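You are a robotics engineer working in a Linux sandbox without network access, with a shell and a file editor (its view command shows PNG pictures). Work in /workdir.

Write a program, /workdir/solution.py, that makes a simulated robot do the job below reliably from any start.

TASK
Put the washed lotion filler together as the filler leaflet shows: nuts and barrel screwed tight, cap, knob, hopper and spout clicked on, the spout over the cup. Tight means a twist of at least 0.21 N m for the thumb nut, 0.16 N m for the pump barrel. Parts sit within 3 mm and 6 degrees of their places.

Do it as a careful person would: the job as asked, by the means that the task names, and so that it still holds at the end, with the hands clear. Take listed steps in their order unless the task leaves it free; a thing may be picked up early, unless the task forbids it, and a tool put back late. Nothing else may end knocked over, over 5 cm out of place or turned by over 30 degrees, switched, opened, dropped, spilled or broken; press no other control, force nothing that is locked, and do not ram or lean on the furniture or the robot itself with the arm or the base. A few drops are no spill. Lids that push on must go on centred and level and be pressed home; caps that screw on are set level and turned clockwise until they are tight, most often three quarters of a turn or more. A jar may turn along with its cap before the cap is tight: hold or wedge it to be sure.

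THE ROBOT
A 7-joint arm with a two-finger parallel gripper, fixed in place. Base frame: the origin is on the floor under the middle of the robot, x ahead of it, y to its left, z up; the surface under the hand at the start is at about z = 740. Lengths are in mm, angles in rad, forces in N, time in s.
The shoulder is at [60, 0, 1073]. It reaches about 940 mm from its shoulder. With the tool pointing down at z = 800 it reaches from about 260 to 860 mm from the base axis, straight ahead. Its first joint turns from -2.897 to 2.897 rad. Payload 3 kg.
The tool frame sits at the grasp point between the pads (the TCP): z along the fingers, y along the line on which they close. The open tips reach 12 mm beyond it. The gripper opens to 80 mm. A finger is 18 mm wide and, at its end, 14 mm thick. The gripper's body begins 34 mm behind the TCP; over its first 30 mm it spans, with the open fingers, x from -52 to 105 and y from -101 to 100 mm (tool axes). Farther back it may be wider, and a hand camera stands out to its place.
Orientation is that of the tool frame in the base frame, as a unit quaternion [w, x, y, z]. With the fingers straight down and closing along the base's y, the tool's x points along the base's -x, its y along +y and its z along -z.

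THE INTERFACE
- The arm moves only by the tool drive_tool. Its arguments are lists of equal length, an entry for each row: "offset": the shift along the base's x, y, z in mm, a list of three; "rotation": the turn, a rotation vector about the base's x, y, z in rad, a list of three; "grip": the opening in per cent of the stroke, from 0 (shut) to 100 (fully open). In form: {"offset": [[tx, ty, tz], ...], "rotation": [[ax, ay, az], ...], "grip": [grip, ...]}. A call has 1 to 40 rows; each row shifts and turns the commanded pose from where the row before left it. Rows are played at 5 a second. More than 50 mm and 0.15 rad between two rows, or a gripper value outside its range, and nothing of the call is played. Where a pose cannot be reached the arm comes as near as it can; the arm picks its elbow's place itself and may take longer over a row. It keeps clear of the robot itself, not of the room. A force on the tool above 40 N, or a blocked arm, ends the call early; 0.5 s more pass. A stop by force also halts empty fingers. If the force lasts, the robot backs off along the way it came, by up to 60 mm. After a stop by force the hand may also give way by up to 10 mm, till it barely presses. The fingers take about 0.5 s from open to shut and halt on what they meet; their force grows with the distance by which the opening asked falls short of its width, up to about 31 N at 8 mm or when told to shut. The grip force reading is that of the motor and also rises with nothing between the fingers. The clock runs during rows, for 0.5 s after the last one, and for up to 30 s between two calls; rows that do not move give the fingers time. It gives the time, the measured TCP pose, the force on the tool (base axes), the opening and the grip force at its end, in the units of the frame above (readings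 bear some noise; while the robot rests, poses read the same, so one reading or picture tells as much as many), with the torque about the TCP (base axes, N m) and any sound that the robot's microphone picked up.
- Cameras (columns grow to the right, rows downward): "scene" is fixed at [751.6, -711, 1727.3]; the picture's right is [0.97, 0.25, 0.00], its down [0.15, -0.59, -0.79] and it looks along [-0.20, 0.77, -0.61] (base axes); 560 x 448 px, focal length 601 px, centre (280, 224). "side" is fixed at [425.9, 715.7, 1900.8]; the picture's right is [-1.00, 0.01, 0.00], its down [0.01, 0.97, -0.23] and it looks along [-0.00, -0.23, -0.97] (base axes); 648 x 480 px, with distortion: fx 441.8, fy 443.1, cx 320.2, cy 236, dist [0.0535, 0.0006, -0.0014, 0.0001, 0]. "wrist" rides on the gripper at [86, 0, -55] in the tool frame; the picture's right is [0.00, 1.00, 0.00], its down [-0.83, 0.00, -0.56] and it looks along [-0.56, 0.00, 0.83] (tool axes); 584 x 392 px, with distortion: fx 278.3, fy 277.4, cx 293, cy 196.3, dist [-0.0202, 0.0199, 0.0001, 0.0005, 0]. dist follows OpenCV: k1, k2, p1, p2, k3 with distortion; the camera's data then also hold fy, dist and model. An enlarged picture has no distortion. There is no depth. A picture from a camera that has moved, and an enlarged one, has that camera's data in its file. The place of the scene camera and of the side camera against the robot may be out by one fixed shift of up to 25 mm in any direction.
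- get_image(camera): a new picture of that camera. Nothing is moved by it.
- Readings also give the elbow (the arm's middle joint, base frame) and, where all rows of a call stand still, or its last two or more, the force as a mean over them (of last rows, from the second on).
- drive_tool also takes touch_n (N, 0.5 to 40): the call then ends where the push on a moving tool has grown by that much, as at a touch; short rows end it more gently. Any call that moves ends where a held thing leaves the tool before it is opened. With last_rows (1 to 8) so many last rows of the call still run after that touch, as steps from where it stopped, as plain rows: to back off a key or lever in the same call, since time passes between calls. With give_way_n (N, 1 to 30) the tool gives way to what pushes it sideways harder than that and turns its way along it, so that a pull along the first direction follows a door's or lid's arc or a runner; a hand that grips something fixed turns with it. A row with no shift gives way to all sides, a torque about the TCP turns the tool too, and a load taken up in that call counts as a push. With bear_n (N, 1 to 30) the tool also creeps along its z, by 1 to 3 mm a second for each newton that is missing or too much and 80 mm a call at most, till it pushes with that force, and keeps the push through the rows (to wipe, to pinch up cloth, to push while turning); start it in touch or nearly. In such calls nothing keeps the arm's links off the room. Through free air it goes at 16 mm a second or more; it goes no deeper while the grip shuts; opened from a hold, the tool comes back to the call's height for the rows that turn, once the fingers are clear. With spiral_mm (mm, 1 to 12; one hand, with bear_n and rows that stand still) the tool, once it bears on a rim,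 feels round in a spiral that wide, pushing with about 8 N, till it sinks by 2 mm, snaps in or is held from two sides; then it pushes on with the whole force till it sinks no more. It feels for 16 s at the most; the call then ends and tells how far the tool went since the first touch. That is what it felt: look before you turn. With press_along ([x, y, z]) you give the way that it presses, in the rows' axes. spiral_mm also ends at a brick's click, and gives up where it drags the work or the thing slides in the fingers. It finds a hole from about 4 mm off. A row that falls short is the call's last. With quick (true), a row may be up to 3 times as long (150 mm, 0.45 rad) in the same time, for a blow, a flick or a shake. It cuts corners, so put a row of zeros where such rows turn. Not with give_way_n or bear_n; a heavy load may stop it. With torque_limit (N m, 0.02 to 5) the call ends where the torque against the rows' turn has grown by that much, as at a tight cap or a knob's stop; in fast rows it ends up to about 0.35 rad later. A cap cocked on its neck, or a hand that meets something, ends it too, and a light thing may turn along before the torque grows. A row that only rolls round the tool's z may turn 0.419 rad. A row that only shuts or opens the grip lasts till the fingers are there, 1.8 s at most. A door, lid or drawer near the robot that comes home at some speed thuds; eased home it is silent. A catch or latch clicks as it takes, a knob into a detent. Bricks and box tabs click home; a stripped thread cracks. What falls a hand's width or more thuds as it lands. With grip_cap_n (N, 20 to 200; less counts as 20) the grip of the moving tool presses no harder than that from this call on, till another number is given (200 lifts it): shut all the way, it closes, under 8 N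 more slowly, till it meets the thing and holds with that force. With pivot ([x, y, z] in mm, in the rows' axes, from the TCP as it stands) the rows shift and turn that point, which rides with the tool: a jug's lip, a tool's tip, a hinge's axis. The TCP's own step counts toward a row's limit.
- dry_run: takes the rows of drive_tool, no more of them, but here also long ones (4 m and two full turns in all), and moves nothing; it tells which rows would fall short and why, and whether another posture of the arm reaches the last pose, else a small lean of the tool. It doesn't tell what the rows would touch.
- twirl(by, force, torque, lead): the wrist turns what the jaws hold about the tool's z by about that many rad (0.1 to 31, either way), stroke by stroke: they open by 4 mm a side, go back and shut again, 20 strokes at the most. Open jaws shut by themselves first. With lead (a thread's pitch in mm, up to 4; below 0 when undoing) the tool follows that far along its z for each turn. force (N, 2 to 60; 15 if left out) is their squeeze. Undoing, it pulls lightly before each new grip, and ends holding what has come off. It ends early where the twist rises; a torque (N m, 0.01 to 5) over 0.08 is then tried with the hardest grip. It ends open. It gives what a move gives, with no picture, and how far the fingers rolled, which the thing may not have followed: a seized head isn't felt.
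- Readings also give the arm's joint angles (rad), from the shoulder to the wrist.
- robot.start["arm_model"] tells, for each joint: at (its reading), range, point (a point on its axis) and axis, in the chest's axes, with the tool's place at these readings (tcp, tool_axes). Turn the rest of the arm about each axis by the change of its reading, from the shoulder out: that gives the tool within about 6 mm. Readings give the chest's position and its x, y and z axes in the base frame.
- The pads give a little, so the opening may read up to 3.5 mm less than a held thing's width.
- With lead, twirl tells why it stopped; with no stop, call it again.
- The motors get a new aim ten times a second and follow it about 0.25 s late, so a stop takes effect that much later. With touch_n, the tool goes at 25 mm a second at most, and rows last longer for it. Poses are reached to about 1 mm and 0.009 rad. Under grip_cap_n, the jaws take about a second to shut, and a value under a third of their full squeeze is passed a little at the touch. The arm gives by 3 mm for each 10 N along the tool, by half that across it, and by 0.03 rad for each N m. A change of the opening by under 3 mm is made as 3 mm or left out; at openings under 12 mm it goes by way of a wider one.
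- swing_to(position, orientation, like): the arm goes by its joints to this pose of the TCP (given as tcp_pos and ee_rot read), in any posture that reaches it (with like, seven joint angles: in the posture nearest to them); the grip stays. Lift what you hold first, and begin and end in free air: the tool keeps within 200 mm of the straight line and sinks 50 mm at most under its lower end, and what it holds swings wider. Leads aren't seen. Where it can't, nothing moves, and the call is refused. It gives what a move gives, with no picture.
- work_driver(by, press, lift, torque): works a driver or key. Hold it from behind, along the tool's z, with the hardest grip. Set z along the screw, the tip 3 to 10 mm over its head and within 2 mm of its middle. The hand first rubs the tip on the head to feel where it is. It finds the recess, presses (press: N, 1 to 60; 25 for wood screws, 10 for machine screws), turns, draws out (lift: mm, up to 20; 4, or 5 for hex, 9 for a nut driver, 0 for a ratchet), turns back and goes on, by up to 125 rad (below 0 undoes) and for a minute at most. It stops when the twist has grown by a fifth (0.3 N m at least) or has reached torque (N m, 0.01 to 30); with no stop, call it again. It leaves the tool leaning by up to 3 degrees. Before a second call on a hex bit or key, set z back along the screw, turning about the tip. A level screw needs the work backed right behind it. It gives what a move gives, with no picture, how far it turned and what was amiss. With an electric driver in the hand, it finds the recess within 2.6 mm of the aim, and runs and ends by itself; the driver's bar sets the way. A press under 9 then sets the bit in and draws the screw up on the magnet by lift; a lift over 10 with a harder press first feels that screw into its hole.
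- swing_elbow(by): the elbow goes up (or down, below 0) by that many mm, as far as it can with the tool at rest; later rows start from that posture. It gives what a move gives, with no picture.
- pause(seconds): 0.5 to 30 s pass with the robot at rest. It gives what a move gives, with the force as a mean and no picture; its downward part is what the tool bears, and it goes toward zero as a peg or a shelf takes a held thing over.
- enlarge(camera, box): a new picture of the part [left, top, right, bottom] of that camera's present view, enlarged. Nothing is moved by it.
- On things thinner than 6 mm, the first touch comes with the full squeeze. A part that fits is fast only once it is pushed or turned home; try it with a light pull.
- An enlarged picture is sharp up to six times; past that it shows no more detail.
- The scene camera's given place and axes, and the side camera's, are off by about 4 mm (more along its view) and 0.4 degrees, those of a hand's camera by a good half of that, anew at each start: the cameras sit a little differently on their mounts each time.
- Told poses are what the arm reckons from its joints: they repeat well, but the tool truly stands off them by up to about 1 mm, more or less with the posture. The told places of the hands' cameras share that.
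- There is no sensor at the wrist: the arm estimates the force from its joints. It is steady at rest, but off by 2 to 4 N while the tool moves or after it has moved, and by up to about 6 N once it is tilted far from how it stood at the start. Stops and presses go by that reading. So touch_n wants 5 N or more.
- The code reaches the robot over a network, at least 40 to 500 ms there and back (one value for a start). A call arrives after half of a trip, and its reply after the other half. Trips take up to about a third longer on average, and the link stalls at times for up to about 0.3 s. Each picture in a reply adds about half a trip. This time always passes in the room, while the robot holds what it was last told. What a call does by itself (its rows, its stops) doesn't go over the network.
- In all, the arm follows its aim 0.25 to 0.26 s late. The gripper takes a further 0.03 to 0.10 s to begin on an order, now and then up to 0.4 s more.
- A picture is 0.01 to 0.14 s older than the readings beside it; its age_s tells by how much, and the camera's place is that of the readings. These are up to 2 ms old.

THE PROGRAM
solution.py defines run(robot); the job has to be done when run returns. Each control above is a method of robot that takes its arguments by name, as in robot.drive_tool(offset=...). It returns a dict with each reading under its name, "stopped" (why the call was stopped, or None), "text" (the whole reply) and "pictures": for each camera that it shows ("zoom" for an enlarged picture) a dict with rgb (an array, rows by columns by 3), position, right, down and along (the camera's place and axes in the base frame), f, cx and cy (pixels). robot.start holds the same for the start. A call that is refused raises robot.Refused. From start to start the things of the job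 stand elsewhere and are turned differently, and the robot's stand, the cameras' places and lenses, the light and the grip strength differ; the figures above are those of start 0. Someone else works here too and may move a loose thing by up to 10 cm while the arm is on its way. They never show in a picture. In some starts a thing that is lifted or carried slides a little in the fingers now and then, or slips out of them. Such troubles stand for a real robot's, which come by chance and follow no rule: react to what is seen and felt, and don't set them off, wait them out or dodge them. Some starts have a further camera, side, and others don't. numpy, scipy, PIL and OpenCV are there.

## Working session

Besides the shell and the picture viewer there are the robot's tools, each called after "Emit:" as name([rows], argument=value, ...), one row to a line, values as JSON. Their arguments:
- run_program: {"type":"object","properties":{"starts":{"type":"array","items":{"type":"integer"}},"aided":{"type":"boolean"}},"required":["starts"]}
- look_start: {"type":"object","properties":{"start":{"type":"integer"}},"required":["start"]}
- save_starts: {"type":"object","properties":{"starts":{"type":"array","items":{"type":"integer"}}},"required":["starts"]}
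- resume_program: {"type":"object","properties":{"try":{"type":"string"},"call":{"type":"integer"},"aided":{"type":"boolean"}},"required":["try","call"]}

Start 0 reads:
clock: 0.0
tcp_pos: [512.9, 224.4, 990.9]
ee_rot: [0.0, -0.001, 1.0, -0.001]
ft_force: [0.0, 0.0, 0.0]
ft_torque: [0.0, 0.0, 0.0]
opening: 80.0
grasp_force: 0.0
joint angles: [0.443, -0.023, 0.017, 2.318, 0.0, 0.846, 0.461]
elbow: [127.0, 34.1, 1390.9]
chest position: [-0.0, -0.0, 1072.9]
chest axes: [[1.0, 0.0, 0.0], [0.0, 1.0, 0.0], [0.0, 0.0, 1.0]]
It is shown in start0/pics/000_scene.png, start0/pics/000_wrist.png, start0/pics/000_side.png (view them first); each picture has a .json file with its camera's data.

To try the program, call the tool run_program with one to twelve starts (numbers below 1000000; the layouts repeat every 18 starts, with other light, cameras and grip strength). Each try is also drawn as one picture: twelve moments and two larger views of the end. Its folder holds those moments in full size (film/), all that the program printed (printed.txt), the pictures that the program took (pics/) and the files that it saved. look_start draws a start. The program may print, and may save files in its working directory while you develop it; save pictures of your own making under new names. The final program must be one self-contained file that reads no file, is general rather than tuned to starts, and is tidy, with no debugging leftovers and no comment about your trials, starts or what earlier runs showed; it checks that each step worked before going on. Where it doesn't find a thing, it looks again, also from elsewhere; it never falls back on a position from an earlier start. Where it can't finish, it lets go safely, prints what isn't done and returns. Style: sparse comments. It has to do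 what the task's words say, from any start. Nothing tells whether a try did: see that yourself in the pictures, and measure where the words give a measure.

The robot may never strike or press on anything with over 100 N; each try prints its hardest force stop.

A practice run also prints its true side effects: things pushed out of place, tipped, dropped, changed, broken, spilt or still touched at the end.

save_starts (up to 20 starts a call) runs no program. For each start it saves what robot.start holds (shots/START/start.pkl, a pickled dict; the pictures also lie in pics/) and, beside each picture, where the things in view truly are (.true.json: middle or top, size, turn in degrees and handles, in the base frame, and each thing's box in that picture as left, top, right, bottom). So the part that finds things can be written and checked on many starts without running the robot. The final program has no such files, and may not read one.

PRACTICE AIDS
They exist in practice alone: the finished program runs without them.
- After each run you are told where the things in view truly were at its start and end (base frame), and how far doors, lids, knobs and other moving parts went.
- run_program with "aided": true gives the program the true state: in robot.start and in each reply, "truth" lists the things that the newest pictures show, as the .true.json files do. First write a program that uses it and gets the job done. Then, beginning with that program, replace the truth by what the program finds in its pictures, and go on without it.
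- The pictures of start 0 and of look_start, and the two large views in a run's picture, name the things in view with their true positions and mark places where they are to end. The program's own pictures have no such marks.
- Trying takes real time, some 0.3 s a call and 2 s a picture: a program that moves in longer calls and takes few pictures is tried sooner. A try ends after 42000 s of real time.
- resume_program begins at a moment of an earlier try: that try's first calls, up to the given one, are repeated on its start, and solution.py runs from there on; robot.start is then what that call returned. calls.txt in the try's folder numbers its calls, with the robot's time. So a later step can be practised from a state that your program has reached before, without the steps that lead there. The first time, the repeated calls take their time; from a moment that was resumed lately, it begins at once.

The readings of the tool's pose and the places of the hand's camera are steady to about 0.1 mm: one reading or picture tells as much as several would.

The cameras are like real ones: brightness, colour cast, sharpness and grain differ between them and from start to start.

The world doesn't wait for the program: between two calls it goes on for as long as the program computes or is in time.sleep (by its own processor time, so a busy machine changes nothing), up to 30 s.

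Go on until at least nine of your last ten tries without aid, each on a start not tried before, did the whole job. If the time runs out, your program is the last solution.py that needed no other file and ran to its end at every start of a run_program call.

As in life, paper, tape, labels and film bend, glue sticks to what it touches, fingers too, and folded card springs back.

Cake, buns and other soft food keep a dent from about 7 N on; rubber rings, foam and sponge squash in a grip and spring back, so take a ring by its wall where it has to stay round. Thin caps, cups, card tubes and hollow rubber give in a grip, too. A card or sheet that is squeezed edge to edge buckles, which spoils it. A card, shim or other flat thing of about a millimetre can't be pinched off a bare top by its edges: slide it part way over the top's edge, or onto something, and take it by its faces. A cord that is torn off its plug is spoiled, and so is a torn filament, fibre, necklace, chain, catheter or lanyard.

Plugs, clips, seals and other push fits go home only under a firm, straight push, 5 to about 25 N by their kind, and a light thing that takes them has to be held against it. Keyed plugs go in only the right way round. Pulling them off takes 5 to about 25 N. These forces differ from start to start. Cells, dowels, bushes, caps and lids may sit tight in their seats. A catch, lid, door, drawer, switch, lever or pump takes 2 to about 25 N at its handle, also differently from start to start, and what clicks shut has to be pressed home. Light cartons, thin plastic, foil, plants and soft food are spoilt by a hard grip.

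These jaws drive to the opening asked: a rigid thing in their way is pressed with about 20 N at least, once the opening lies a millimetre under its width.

```bash
cd /workdir; ls -laR . | head -50; for f in start0/pics/*.json; do echo $f; cat $f; echo; done; nproc; free -g
```

```text
.:
total 16
drwxr-xr-x  4 agent agent 4096 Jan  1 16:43 .
drwxr-xr-x 22 root  root  4096 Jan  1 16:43 ..
drwxr-xr-x  2 agent agent 4096 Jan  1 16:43 pics
drwxr-xr-x  3 agent agent 4096 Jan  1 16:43 start0

./pics:
total 8
drwxr-xr-x 2 agent agent 4096 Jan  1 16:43 .
drwxr-xr-x 4 agent agent 4096 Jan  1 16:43 ..

./start0:
total 12
drwxr-xr-x 3 agent agent 4096 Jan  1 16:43 .
drwxr-xr-x 4 agent agent 4096 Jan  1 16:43 ..
drwxr-xr-x 2 agent agent 4096 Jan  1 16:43 pics

./start0/pics:
total 1296
drwxr-xr-x 2 agent agent   4096 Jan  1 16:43 .
drwxr-xr-x 3 agent agent   4096 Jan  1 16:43 ..
-rw-r--r-- 1 agent agent    195 Jan  1  1970 000_scene.json
-rw-r--r-- 1 agent agent 428331 Jan  1  1970 000_scene.png
-rw-r--r-- 1 agent agent    271 Jan  1  1970 000_side.json
-rw-r--r-- 1 agent agent 497129 Jan  1  1970 000_side.png
-rw-r--r-- 1 agent agent    273 Jan  1  1970 000_wrist.json
-rw-r--r-- 1 agent agent 374485 Jan  1  1970 000_wrist.png
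start0/pics/000_scene.json
{"position": [751.6, -711.0, 1727.3], "right": [0.9677, 0.252, 0.0], "down": [0.1535, -0.5894, -0.7931], "along": [-0.1999, 0.7675, -0.6091], "f": 600.7, "cx": 280.0, "cy": 224.0, "age_s": 0.049}
start0/pics/000_side.json
{"position": [425.9, 715.7, 1900.8], "right": [-1.0, 0.0083, 0.0], "down": [0.0081, 0.9721, -0.2344], "along": [-0.0019, -0.2344, -0.9721], "f": 441.8, "cx": 320.2, "cy": 236.0, "fy": 443.1, "dist": [0.0535, 0.0006, -0.0014, 0.0001, 0], "model": "radial", "age_s": 0.051}
start0/pics/000_wrist.json
{"position": [426.2, 224.6, 1045.7], "right": [-0.0005, 1.0, -0.0008], "down": [0.8263, 0.0008, 0.5632], "along": [0.5632, -0.0004, -0.8264], "f": 278.3, "cx": 293.0, "cy": 196.3, "fy": 277.4, "dist": [-0.0202, 0.0199, 0.0001, 0.0005, 0], "model": "radial", "age_s": 0.023}
2
               total        used        free      shared  buff/cache   available
Mem:               3           0           3           0           0           3
Swap:              0           0           0
```

View /workdir/start0/pics/000_scene.png

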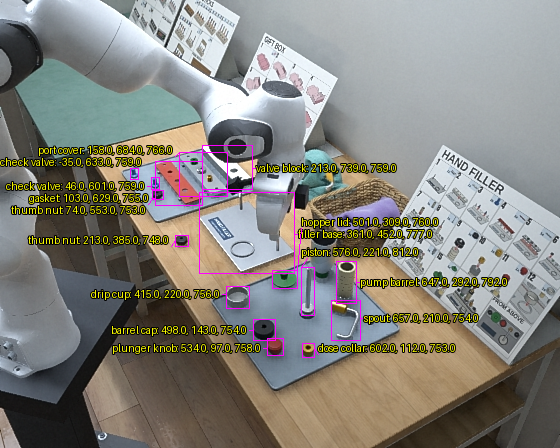

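View /workdir/start0/pics/000_wrist.png

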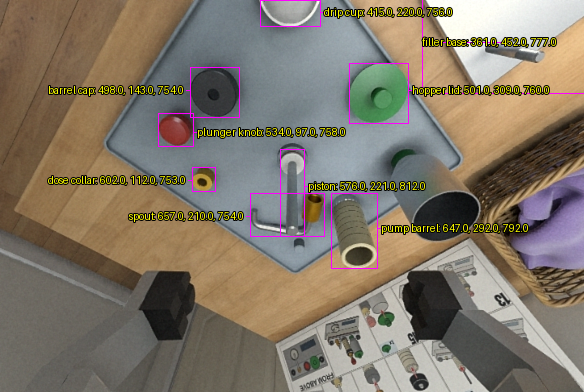

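View /workdir/start0/pics/000_side.png

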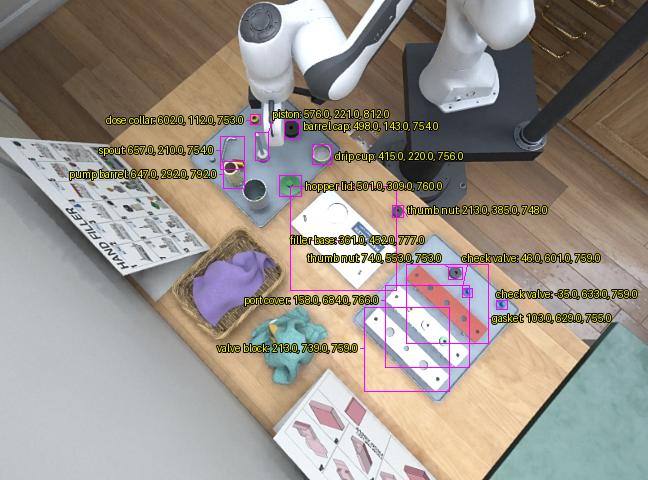

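```bash
cd /workdir; cat > solution.py <<'E'
import numpy as np
from PIL import Image
def run(robot):
    print({k:v for k,v in robot.start.items() if k not in('pictures',)})
    print(dir(robot))
    r=robot.enlarge(camera='scene',box=[400,140,560,370])
    print(r['text'])
    print({k:(v.shape if k=='rgb' else v) for k,v in r['pictures']['zoom'].items()})
    for b in ([410,140,500,230],[470,170,560,260],[400,210,490,300],[460,240,550,330],[440,280,530,370]):
        r=robot.enlarge(camera='scene',box=b)
E
```

```text
(no output)
```

Emit:
run_program(starts=[0], aided=true)

```text
start 0: the program ran to its end; ended at 2 s after 6 calls; force stops 0; side effects: none; picture: runs/001_start0/film.png
truly, at the start (base frame, mm): filler base middle [361.0, 452.0, 777.0], turned -46.0 degrees; valve block middle [213.0, 739.0, 759.0], turned -45.0 degrees; check valve middle [-35.0, 633.0, 759.0], turned 179.0 degrees; check valve middle [46.0, 601.0, 759.0], turned 134.0 degrees; gasket middle [103.0, 629.0, 755.0], turned -45.0 degrees; port cover middle [158.0, 684.0, 766.0], turned -45.0 degrees; piston middle [576.0, 221.0, 812.0], turned -45.0 degrees; dose collar middle [602.0, 112.0, 753.0], turned -135.0 degrees; drip cup middle [415.0, 220.0, 756.0], turned -117.0 degrees; hopper lid middle [501.0, 309.0, 760.0], turned -5.0 degrees; thumb nut middle [74.0, 553.0, 753.0], turned -45.0 degrees; thumb nut middle [213.0, 385.0, 748.0], turned -146.0 degrees; pump barrel middle [647.0, 292.0, 792.0], turned -45.0 degrees; barrel cap middle [498.0, 143.0, 754.0], turned -45.0 degrees; plunger knob middle [534.0, 97.0, 758.0], turned 118.0 degrees; spout middle [657.0, 210.0, 754.0], turned 82.0 degrees
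truly, at the end (base frame, mm): filler base middle [361.0, 452.0, 777.0], turned -46.0 degrees; valve block middle [213.0, 739.0, 759.0], turned -45.0 degrees; check valve middle [-35.0, 633.0, 759.0], turned 179.0 degrees; check valve middle [46.0, 601.0, 759.0], turned 134.0 degrees; gasket middle [103.0, 629.0, 755.0], turned -45.0 degrees; port cover middle [158.0, 684.0, 766.0], turned -45.0 degrees; piston middle [576.0, 221.0, 812.0], turned -45.0 degrees; dose collar middle [602.0, 112.0, 753.0], turned -135.0 degrees; drip cup middle [415.0, 220.0, 756.0], turned -117.0 degrees; hopper lid middle [501.0, 309.0, 760.0], turned -5.0 degrees; thumb nut middle [74.0, 553.0, 753.0], turned -45.0 degrees; thumb nut middle [213.0, 385.0, 748.0], turned -146.0 degrees; pump barrel middle [647.0, 292.0, 792.0], turned -45.0 degrees; barrel cap middle [498.0, 143.0, 754.0], turned -45.0 degrees; plunger knob middle [534.0, 97.0, 758.0], turned 118.0 degrees; spout middle [657.0, 210.0, 754.0], turned 82.0 degrees
ntre': [501.0, 309.0, 760.0], 'size': [59.0, 59.0, 30.0], 'yaw': -5.0, 'tilt': 0, 'foot_top_z': [745.0, 775.0]}, {'name': 'thumb nut', 'centre': [74.0, 553.0, 753.0], 'size': [30.0, 30.0, 17.0], 'yaw': -45.0, 'tilt': 0, 'foot_top_z': [745.0, 762.0]}, {'name': 'thumb nut', 'centre': [213.0, 385.0, 748.0], 'size': [30.0, 30.0, 17.0], 'yaw': -146.0, 'tilt': 0, 'foot_top_z': [740.0, 757.0]}, {'name': 'pump barrel', 'centre': [647.0, 292.0, 792.0], 'size': [38.0, 38.0, 95.0], 'yaw': -45.0, 'tilt': 0, 'foot_top_z': [745.0, 840.0]}, {'name': 'barrel cap', 'centre': [498.0, 143.0, 754.0], 'size': [45.0, 45.0, 18.0], 'yaw': -45.0, 'tilt': 0, 'foot_top_z': [745.0, 763.0]}, {'name': 'plunger knob', 'centre': [534.0, 97.0, 758.0], 'size': [32.0, 32.0, 27.0], 'yaw': 118.0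, 'tilt': 0, 'foot_top_z': [745.0, 772.0]}, {'name': 'spout', 'centre': [657.0, 210.0, 754.0], 'size': [24.0, 93.0, 68.0], 'yaw': 82.0, 'tilt': 90, 'foot_top_z': [737.0, 770.0]}], 'arm_model': {'at': [0.44244, -0.02304, 0.0178, 2.3185, -0.00087, 0.84648, 0.45989], 'range': [[-2.86234, 2.86234], [-1.72788, 1.72788], [-2.86234, 2.86234], [0.10472, 3.03687], [-2.86234, 2.86234], [-0.57596, 3.12414], [-3.64774, 2.07694]], 'point': [[60.0, 0.0, 0.0], [60.0, 0.0, 0.0], [53.4, -3.1, 315.9], [127.3, 33.5, 317.8], [433.9, 185.5, 125.1], [433.9, 185.5, 125.1], [512.8, 224.5, 18.0]], 'axis': [[0.0, 0.0, 1.0], [-0.4282, 0.9037, 0.0], [-0.0208, -0.0099, 0.9997], [-0.4443, 0.8959, -0.0004], [0.6709, 0.3324, -0.6628], [-0.4448, 0.8957, -0.001], [0.0001, -0.0011, -1.0]], 'slides': [False, False, False, False, False, False, False], 'tcp': [512.8, 224.4, -82.0], 'tool_axes': [[-1.0, -0.001, -0.0001], [-0.001, 1.0, -0.0011], [0.0001, -0.0011, -1.0]]}}
['Refused', '__class__', '__copy__', '__deepcopy__', '__delattr__', '__dict__', '__dir__', '__doc__', '__eq__', '__firstlineno__', '__format__', '__ge__', '__getattr__', '__getattribute__', '__getstate__', '__gt__', '__hash__', '__init__', '__init_subclass__', '__le__', '__lt__', '__module__', '__ne__', '__new__', '__reduce__', '__reduce_ex__', '__repr__', '__setattr__', '__sizeof__', '__static_attributes__', '__str__', '__subclasshook__', '__weakref__', '_answer', '_n', 'start']
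1.95 times; it has an f, cx and cy of its own
{'position': array([ 751.6, -711. , 1727.3]), 'right': array([0.9677, 0.252 , 0.    ]), 'down': array([ 0.1535, -0.5894, -0.7931]), 'along': array([-0.1999,  0.7675, -0.6091]), 'f': 1170.0, 'cx': 14.6, 'cy': 163.6, 'age_s': 0.037, 'rgb': (448, 560, 3)}
```

Emit:
save_starts(starts=[0,1,2,3,4,5,6,7,8,9,10,11,12,13,14,15,16,17])

```text
shots/0: start.pkl, pics/000_scene.true.json, pics/000_wrist.true.json, pics/000_side.true.json
shots/1: start.pkl, pics/000_scene.true.json, pics/000_wrist.true.json, pics/000_side.true.json
shots/2: start.pkl, pics/000_scene.true.json, pics/000_wrist.true.json, pics/000_side.true.json
shots/3: start.pkl, pics/000_scene.true.json, pics/000_wrist.true.json, pics/000_side.true.json
shots/4: start.pkl, pics/000_scene.true.json, pics/000_wrist.true.json, pics/000_side.true.json
shots/5: start.pkl, pics/000_scene.true.json, pics/000_wrist.true.json, pics/000_side.true.json
shots/6: start.pkl, pics/000_scene.true.json, pics/000_wrist.true.json, pics/000_side.true.json
shots/7: start.pkl, pics/000_scene.true.json, pics/000_wrist.true.json, pics/000_side.true.json
shots/8: start.pkl, pics/000_scene.true.json, pics/000_wrist.true.json, pics/000_side.true.json
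shots/9: start.pkl, pics/000_scene.true.json, pics/000_wrist.true.json, pics/000_side.true.json
shots/10: start.pkl, pics/000_scene.true.json, pics/000_wrist.true.json, pics/000_side.true.json
shots/11: start.pkl, pics/000_scene.true.json, pics/000_wrist.true.json, pics/000_side.true.json
shots/12: start.pkl, pics/000_scene.true.json, pics/000_wrist.true.json, pics/000_side.true.json
shots/13: start.pkl, pics/000_scene.true.json, pics/000_wrist.true.json, pics/000_side.true.json
shots/14: start.pkl, pics/000_scene.true.json, pics/000_wrist.true.json, pics/000_side.true.json
shots/15: start.pkl, pics/000_scene.true.json, pics/000_wrist.true.json, pics/000_side.true.json
shots/16: start.pkl, pics/000_scene.true.json, pics/000_wrist.true.json, pics/000_side.true.json
shots/17: start.pkl, pics/000_scene.true.json, pics/000_wrist.true.json, pics/000_side.true.json
```

```bash
cd /workdir; ls -R runs/001_start0 shots/0; cat runs/001_start0/printed.txt; cat runs/001_start0/calls.txt; cat shots/0/pics/000_scene.true.json
```

```text
runs/001_start0:
calls.txt
film
film.png
pics
printed.txt
solution.py

runs/001_start0/film:
00_0s.png
01_0s.png
02_0s.png
03_0s.png
04_0s.png
05_0s.png
06_2s.png
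07_2s.png
08_2s.png
09_2s.png
10_2s.png
11_2s.png

runs/001_start0/pics:
000_scene.json
000_scene.png
000_side.json
000_side.png
000_wrist.json
000_wrist.png
001_zoom.json
001_zoom.png
002_zoom.json
002_zoom.png
003_zoom.json
003_zoom.png
004_zoom.json
004_zoom.png
005_zoom.json
005_zoom.png
006_zoom.json
006_zoom.png

shots/0:
pics
start.pkl

shots/0/pics:
000_scene.json
000_scene.png
000_scene.true.json
000_side.json
000_side.png
000_side.true.json
000_wrist.json
000_wrist.png
000_wrist.true.json
{'stopped': None, 'text': 'clock: 0.0\ntcp_pos: [512.9, 224.4, 990.9]\nee_rot: [0.0, -0.001, 1.0, -0.001]\nft_force: [0.0, 0.0, 0.0]\nft_torque: [0.0, 0.0, 0.0]\nopening: 80.0\ngrasp_force: 0.0\njoint angles: [0.443, -0.023, 0.017, 2.318, 0.0, 0.846, 0.461]\nelbow: [127.0, 34.1, 1390.9]\nchest position: [-0.0, -0.0, 1072.9]\nchest axes: [[1.0, 0.0, 0.0], [0.0, 1.0, 0.0], [0.0, 0.0, 1.0]]', 'clock': 0.0, 'tcp_pos': [512.9, 224.4, 990.9], 'ee_rot': [0.0, -0.001, 1.0, -0.001], 'ft_force': [0.0, 0.0, 0.0], 'ft_torque': [0.0, 0.0, 0.0], 'opening': 80.0, 'grasp_force': 0.0, 'joint angles': [0.443, -0.023, 0.017, 2.318, 0.0, 0.846, 0.461], 'elbow': [127.0, 34.1, 1390.9], 'chest position': [-0.0, -0.0, 1072.9], 'chest axes': [[1.0, 0.0, 0.0], [0.0, 1.0, 0.0], [0.0, 0.0, 1.0]], 'truth': [{'name': 'filler base', 'centre': [361.0, 452.0, 777.0], 'size': [250.0, 150.0, 75.0], 'yaw': -46.0, 'tilt': 0, 'foot_top_z': [740.0, 815.0]}, {'name': 'valve block', 'centre': [213.0, 739.0, 759.0], 'size': [230.0, 50.0, 28.0], 'yaw': -45.0, 'tilt': 0, 'foot_top_z': [745.0, 773.0]}, {'name': 'check valve', 'centre': [-35.0, 633.0, 759.0], 'size': [23.0, 23.0, 29.0], 'yaw': 179.0, 'tilt': 0, 'foot_top_z': [745.0, 774.0]}, {'name': 'check valve', 'centre': [46.0, 601.0, 759.0], 'size': [23.0, 23.0, 29.0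], 'yaw': 134.0, 'tilt': 0, 'foot_top_z': [745.0, 774.0]}, {'name': 'gasket', 'centre': [103.0, 629.0, 755.0], 'size': [230.0, 50.0, 4.0], 'yaw': -45.0, 'tilt': 0, 'foot_top_z': [753.0, 757.0]}, {'name': 'port cover', 'centre': [158.0, 684.0, 766.0], 'size': [230.0, 50.0, 26.0], 'yaw': -45.0, 'tilt': 0, 'foot_top_z': [753.0, 779.0]}, {'name': 'piston', 'centre': [576.0, 221.0, 812.0], 'size': [28.0, 28.0, 135.0], 'yaw': -45.0, 'tilt': 0, 'foot_top_z': [745.0, 880.0]}, {'name': 'dose collar', 'centre': [602.0, 112.0, 753.0], 'size': [24.0, 24.0, 16.0], 'yaw': -135.0, 'tilt': 0, 'foot_top_z': [745.0, 761.0]}, {'name': 'drip cup', 'centre': [415.0, 220.0, 756.0], 'size': [52.0, 52.0, 22.0], 'yaw': -117.0, 'tilt': 0, 'foot_top_z': [745.0, 767.0]}, {'name': 'hopper lid', 'centre': [501.0, 309.0, 760.0], 'size': [59.0, 59.0, 30.0], 'yaw': -5.0, 'tilt': 0, 'foot_top_z': [745.0, 775.0]}, {'name': 'thumb nut', 'centre': [74.0, 553.0, 753.0], 'size': [30.0, 30.0, 17.0], 'yaw': -45.0, 'tilt': 0, 'foot_top_z': [745.0, 762.0]}, {'name': 'thumb nut', 'centre': [213.0, 385.0, 748.0], 'size': [30.0, 30.0, 17.0], 'yaw': -146.0, 'tilt': 0, 'foot_top_z': [740.0, 757.0]}, {'name': 'pump barrel', 'centre': [647.0, 292.0, 792.0], 'size': [38.0, 38.0, 95.0], 'yaw': -45.0, 'tilt': 0, 'foot_top_z': [745.0, 840.0]}, {'name': 'barrel cap', 'centre': [498.0, 143.0, 754.0], 'size': [45.0, 45.0, 18.0], 'yaw': -45.0, 'tilt': 0, 'foot_top_z': [745.0, 763.0]}, {'name': 'plunger knob', 'centre': [534.0, 97.0, 758.0], 'size': [32.0, 32.0, 27.0], 'yaw': 118.0, 'tilt': 0, 'foot_top_z': [745.0, 772.0]}, {'name': 'spout', 'centre': [657.0, 210.0, 754.0], 'size': [24.0, 93.0, 68.0], 'yaw': 82.0, 'tilt': 90, 'foot_top_z': [737.0, 770.0]}], 'arm_model': {'at': [0.44244, -0.02304, 0.0178, 2.3185, -0.00087, 0.84648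, 0.45989], 'range': [[-2.86234, 2.86234], [-1.72788, 1.72788], [-2.86234, 2.86234], [0.10472, 3.03687], [-2.86234, 2.86234], [-0.57596, 3.12414], [-3.64774, 2.07694]], 'point': [[60.0, 0.0, 0.0], [60.0, 0.0, 0.0], [53.4, -3.1, 315.9], [127.3, 33.5, 317.8], [433.9, 185.5, 125.1], [433.9, 185.5, 125.1], [512.8, 224.5, 18.0]], 'axis': [[0.0, 0.0, 1.0], [-0.4282, 0.9037, 0.0], [-0.0208, -0.0099, 0.9997], [-0.4443, 0.8959, -0.0004], [0.6709, 0.3324, -0.6628], [-0.4448, 0.8957, -0.001], [0.0001, -0.0011, -1.0]], 'slides': [False, False, False, False, False, False, False], 'tcp': [512.8, 224.4, -82.0], 'tool_axes': [[-1.0, -0.001, -0.0001], [-0.001, 1.0, -0.0011], [0.0001, -0.0011, -1.0]]}}
['Refused', '__class__', '__copy__', '__deepcopy__', '__delattr__', '__dict__', '__dir__', '__doc__', '__eq__', '__firstlineno__', '__format__', '__ge__', '__getattr__', '__getattribute__', '__getstate__', '__gt__', '__hash__', '__init__', '__init_subclass__', '__le__', '__lt__', '__module__', '__ne__', '__new__', '__reduce__', '__reduce_ex__', '__repr__', '__setattr__', '__sizeof__', '__static_attributes__', '__str__', '__subclasshook__', '__weakref__', '_answer', '_n', 'start']
1.95 times; it has an f, cx and cy of its own
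{'position': array([ 751.6, -711. , 1727.3]), 'right': array([0.9677, 0.252 , 0.    ]), 'down': array([ 0.1535, -0.5894, -0.7931]), 'along': array([-0.1999,  0.7675, -0.6091]), 'f': 1170.0, 'cx': 14.6, 'cy': 163.6, 'age_s': 0.037, 'rgb': (448, 560, 3)}
1 0.1 s enlarge
2 0.4 s enlarge
3 0.7 s enlarge
4 0.9 s enlarge
5 1.2 s enlarge
6 1.4 s enlarge
{"time_s": 0.0, "things": [{"name": "filler base", "centre": [361.0, 452.0, 777.0], "size": [250.0, 150.0, 75.0], "yaw": -46.0, "tilt": 0, "foot_top_z": [740.0, 815.0], "box": [199, 192, 294, 273]}, {"name": "valve block", "centre": [213.0, 739.0, 759.0], "size": [230.0, 50.0, 28.0], "yaw": -45.0, "tilt": 0, "foot_top_z": [745.0, 773.0], "box": [202, 145, 252, 189]}, {"name": "check valve", "centre": [-35.0, 633.0, 759.0], "size": [23.0, 23.0, 29.0], "yaw": 179.0, "tilt": 0, "foot_top_z": [745.0, 774.0], "box": [130, 168, 138, 179]}, {"name": "check valve", "centre": [46.0, 601.0, 759.0], "size": [23.0, 23.0, 29.0], "yaw": 134.0, "tilt": 0, "foot_top_z": [745.0, 774.0], "box": [151, 177, 159, 189]}, {"name": "gasket", "centre": [103.0, 629.0, 755.0], "size": [230.0, 50.0, 4.0], "yaw": -45.0, "tilt": 0, "foot_top_z": [753.0, 757.0], "box": [155, 161, 202, 205]}, {"name": "port cover", "centre": [158.0, 684.0, 766.0], "size": [230.0, 50.0, 26.0], "yaw": -45.0, "tilt": 0, "foot_top_z": [753.0, 779.0], "box": [179, 152, 227, 196]}, {"name": "piston", "centre": [576.0, 221.0, 812.0], "size": [28.0, 28.0, 135.0], "yaw": -45.0, "tilt": 0, "foot_top_z": [745.0, 880.0], "box": [301, 267, 314, 315]}, {"name": "dose collar", "centre": [602.0, 112.0, 753.0], "size": [24.0, 24.0, 16.0], "yaw": -135.0, "tilt": 0, "foot_top_z": [745.0, 761.0], "box": [302, 343, 314, 357]}, {"name": "drip cup", "centre": [415.0, 220.0, 756.0], "size": [52.0, 52.0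, 22.0], "yaw": -117.0, "tilt": 0, "foot_top_z": [745.0, 767.0], "box": [226, 286, 249, 308]}, {"name": "hopper lid", "centre": [501.0, 309.0, 760.0], "size": [59.0, 59.0, 30.0], "yaw": -5.0, "tilt": 0, "foot_top_z": [745.0, 775.0], "box": [272, 270, 297, 288]}, {"name": "thumb nut", "centre": [74.0, 553.0, 753.0], "size": [30.0, 30.0, 17.0], "yaw": -45.0, "tilt": 0, "foot_top_z": [745.0, 762.0], "box": [152, 190, 163, 199]}, {"name": "thumb nut", "centre": [213.0, 385.0, 748.0], "size": [30.0, 30.0, 17.0], "yaw": -146.0, "tilt": 0, "foot_top_z": [740.0, 757.0], "box": [175, 235, 188, 246]}, {"name": "pump barrel", "centre": [647.0, 292.0, 792.0], "size": [38.0, 38.0, 95.0], "yaw": -45.0, "tilt": 0, "foot_top_z": [745.0, 840.0], "box": [336, 261, 356, 303]}, {"name": "barrel cap", "centre": [498.0, 143.0, 754.0], "size": [45.0, 45.0, 18.0], "yaw": -45.0, "tilt": 0, "foot_top_z": [745.0, 763.0], "box": [253, 319, 275, 340]}, {"name": "plunger knob", "centre": [534.0, 97.0, 758.0], "size": [32.0, 32.0, 27.0], "yaw": 118.0, "tilt": 0, "foot_top_z": [745.0, 772.0], "box": [267, 338, 283, 355]}, {"name": "spout", "centre": [657.0, 210.0, 754.0], "size": [24.0, 93.0, 68.0], "yaw": 82.0, "tilt": 90, "foot_top_z": [737.0, 770.0], "box": [331, 300, 360, 340]}]}
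```

View /workdir/runs/001_start0/film.png

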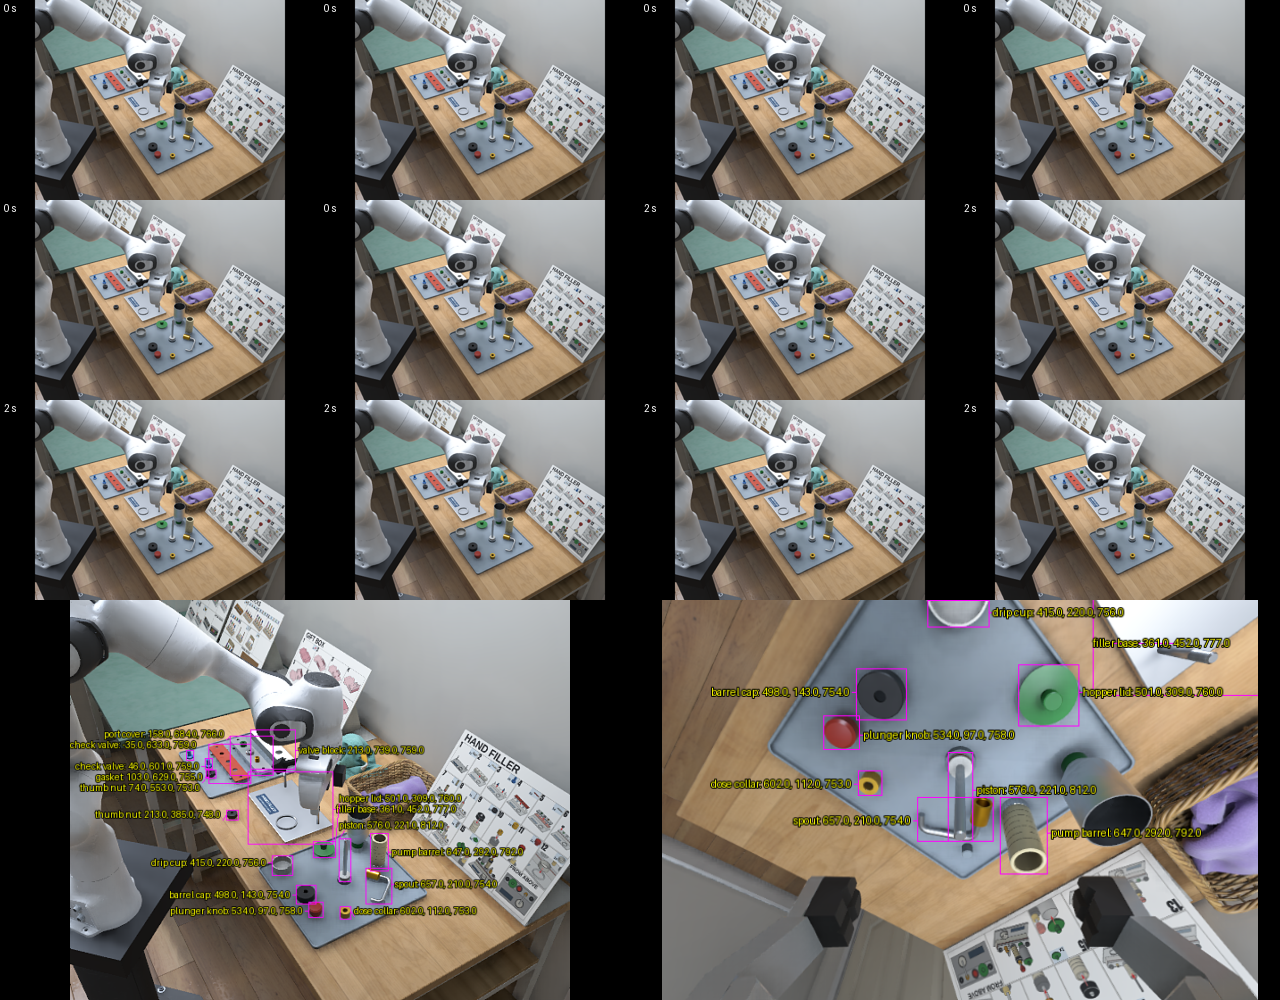

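View /workdir/runs/001_start0/pics/001_zoom.png

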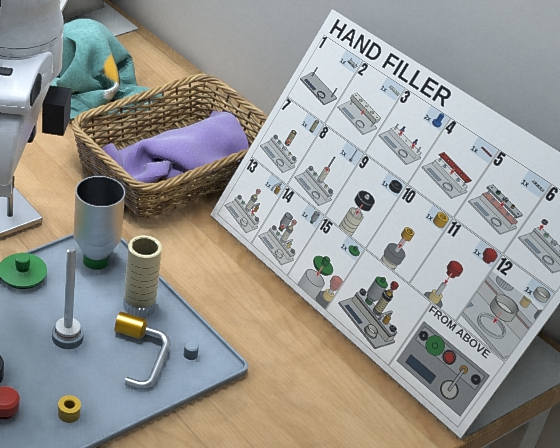

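View /workdir/runs/001_start0/pics/002_zoom.png

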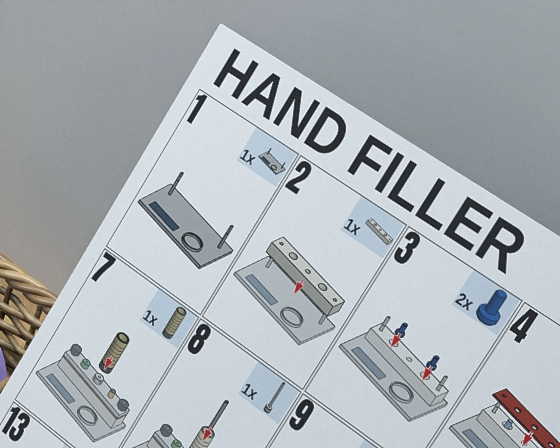

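```bash
cd /workdir; cat > /workdir/mont.py <<'E'
import sys
from PIL import Image, ImageDraw
def mont(files,out,cols=3,scale=1.0,labels=None):
    ims=[Image.open(f).convert('RGB') if isinstance(f,str) else Image.fromarray(f) for f in files]
    ims=[i.resize((int(i.width*scale),int(i.height*scale)),Image.LANCZOS) for i in ims]
    w=max(i.width for i in ims);h=max(i.height for i in ims)
    rows=(len(ims)+cols-1)//cols
    M=Image.new('RGB',(w*cols,h*rows))
    d=ImageDraw.Draw(M)
    for k,i in enumerate(ims):
        M.paste(i,((k%cols)*w,(k//cols)*h))
        d.text(((k%cols)*w+3,(k//cols)*h+3),labels[k] if labels else (files[k][-30:] if isinstance(files[k],str) else str(k)),fill=(255,255,0))
    M.save(out)
if __name__=='__main__':
    mont(sys.argv[4:],sys.argv[1],int(sys.argv[2]),float(sys.argv[3]))
E
python3 mont.py /tmp/a.png 3 1 shots/{1,2,3,4,5,6,7,8,9}/pics/000_scene.png; python3 mont.py /tmp/b.png 3 1 shots/{10,11,12,13,14,15,16,17,0}/pics/000_scene.png; ls shots/*/pics/*side.png; python3 -c "import cv2,scipy,numpy;print(cv2.__version__,scipy.__version__,numpy.__version__)"; pip list 2>/dev/null
```

```text
shots/0/pics/000_side.png
shots/1/pics/000_side.png
shots/10/pics/000_side.png
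shots/11/pics/000_side.png
shots/12/pics/000_side.png
shots/13/pics/000_side.png
shots/14/pics/000_side.png
shots/15/pics/000_side.png
shots/16/pics/000_side.png
shots/17/pics/000_side.png
shots/2/pics/000_side.png
shots/3/pics/000_side.png
shots/4/pics/000_side.png
shots/5/pics/000_side.png
shots/6/pics/000_side.png
shots/7/pics/000_side.png
shots/8/pics/000_side.png
shots/9/pics/000_side.png
4.12.0 1.16.1 2.3.5
```

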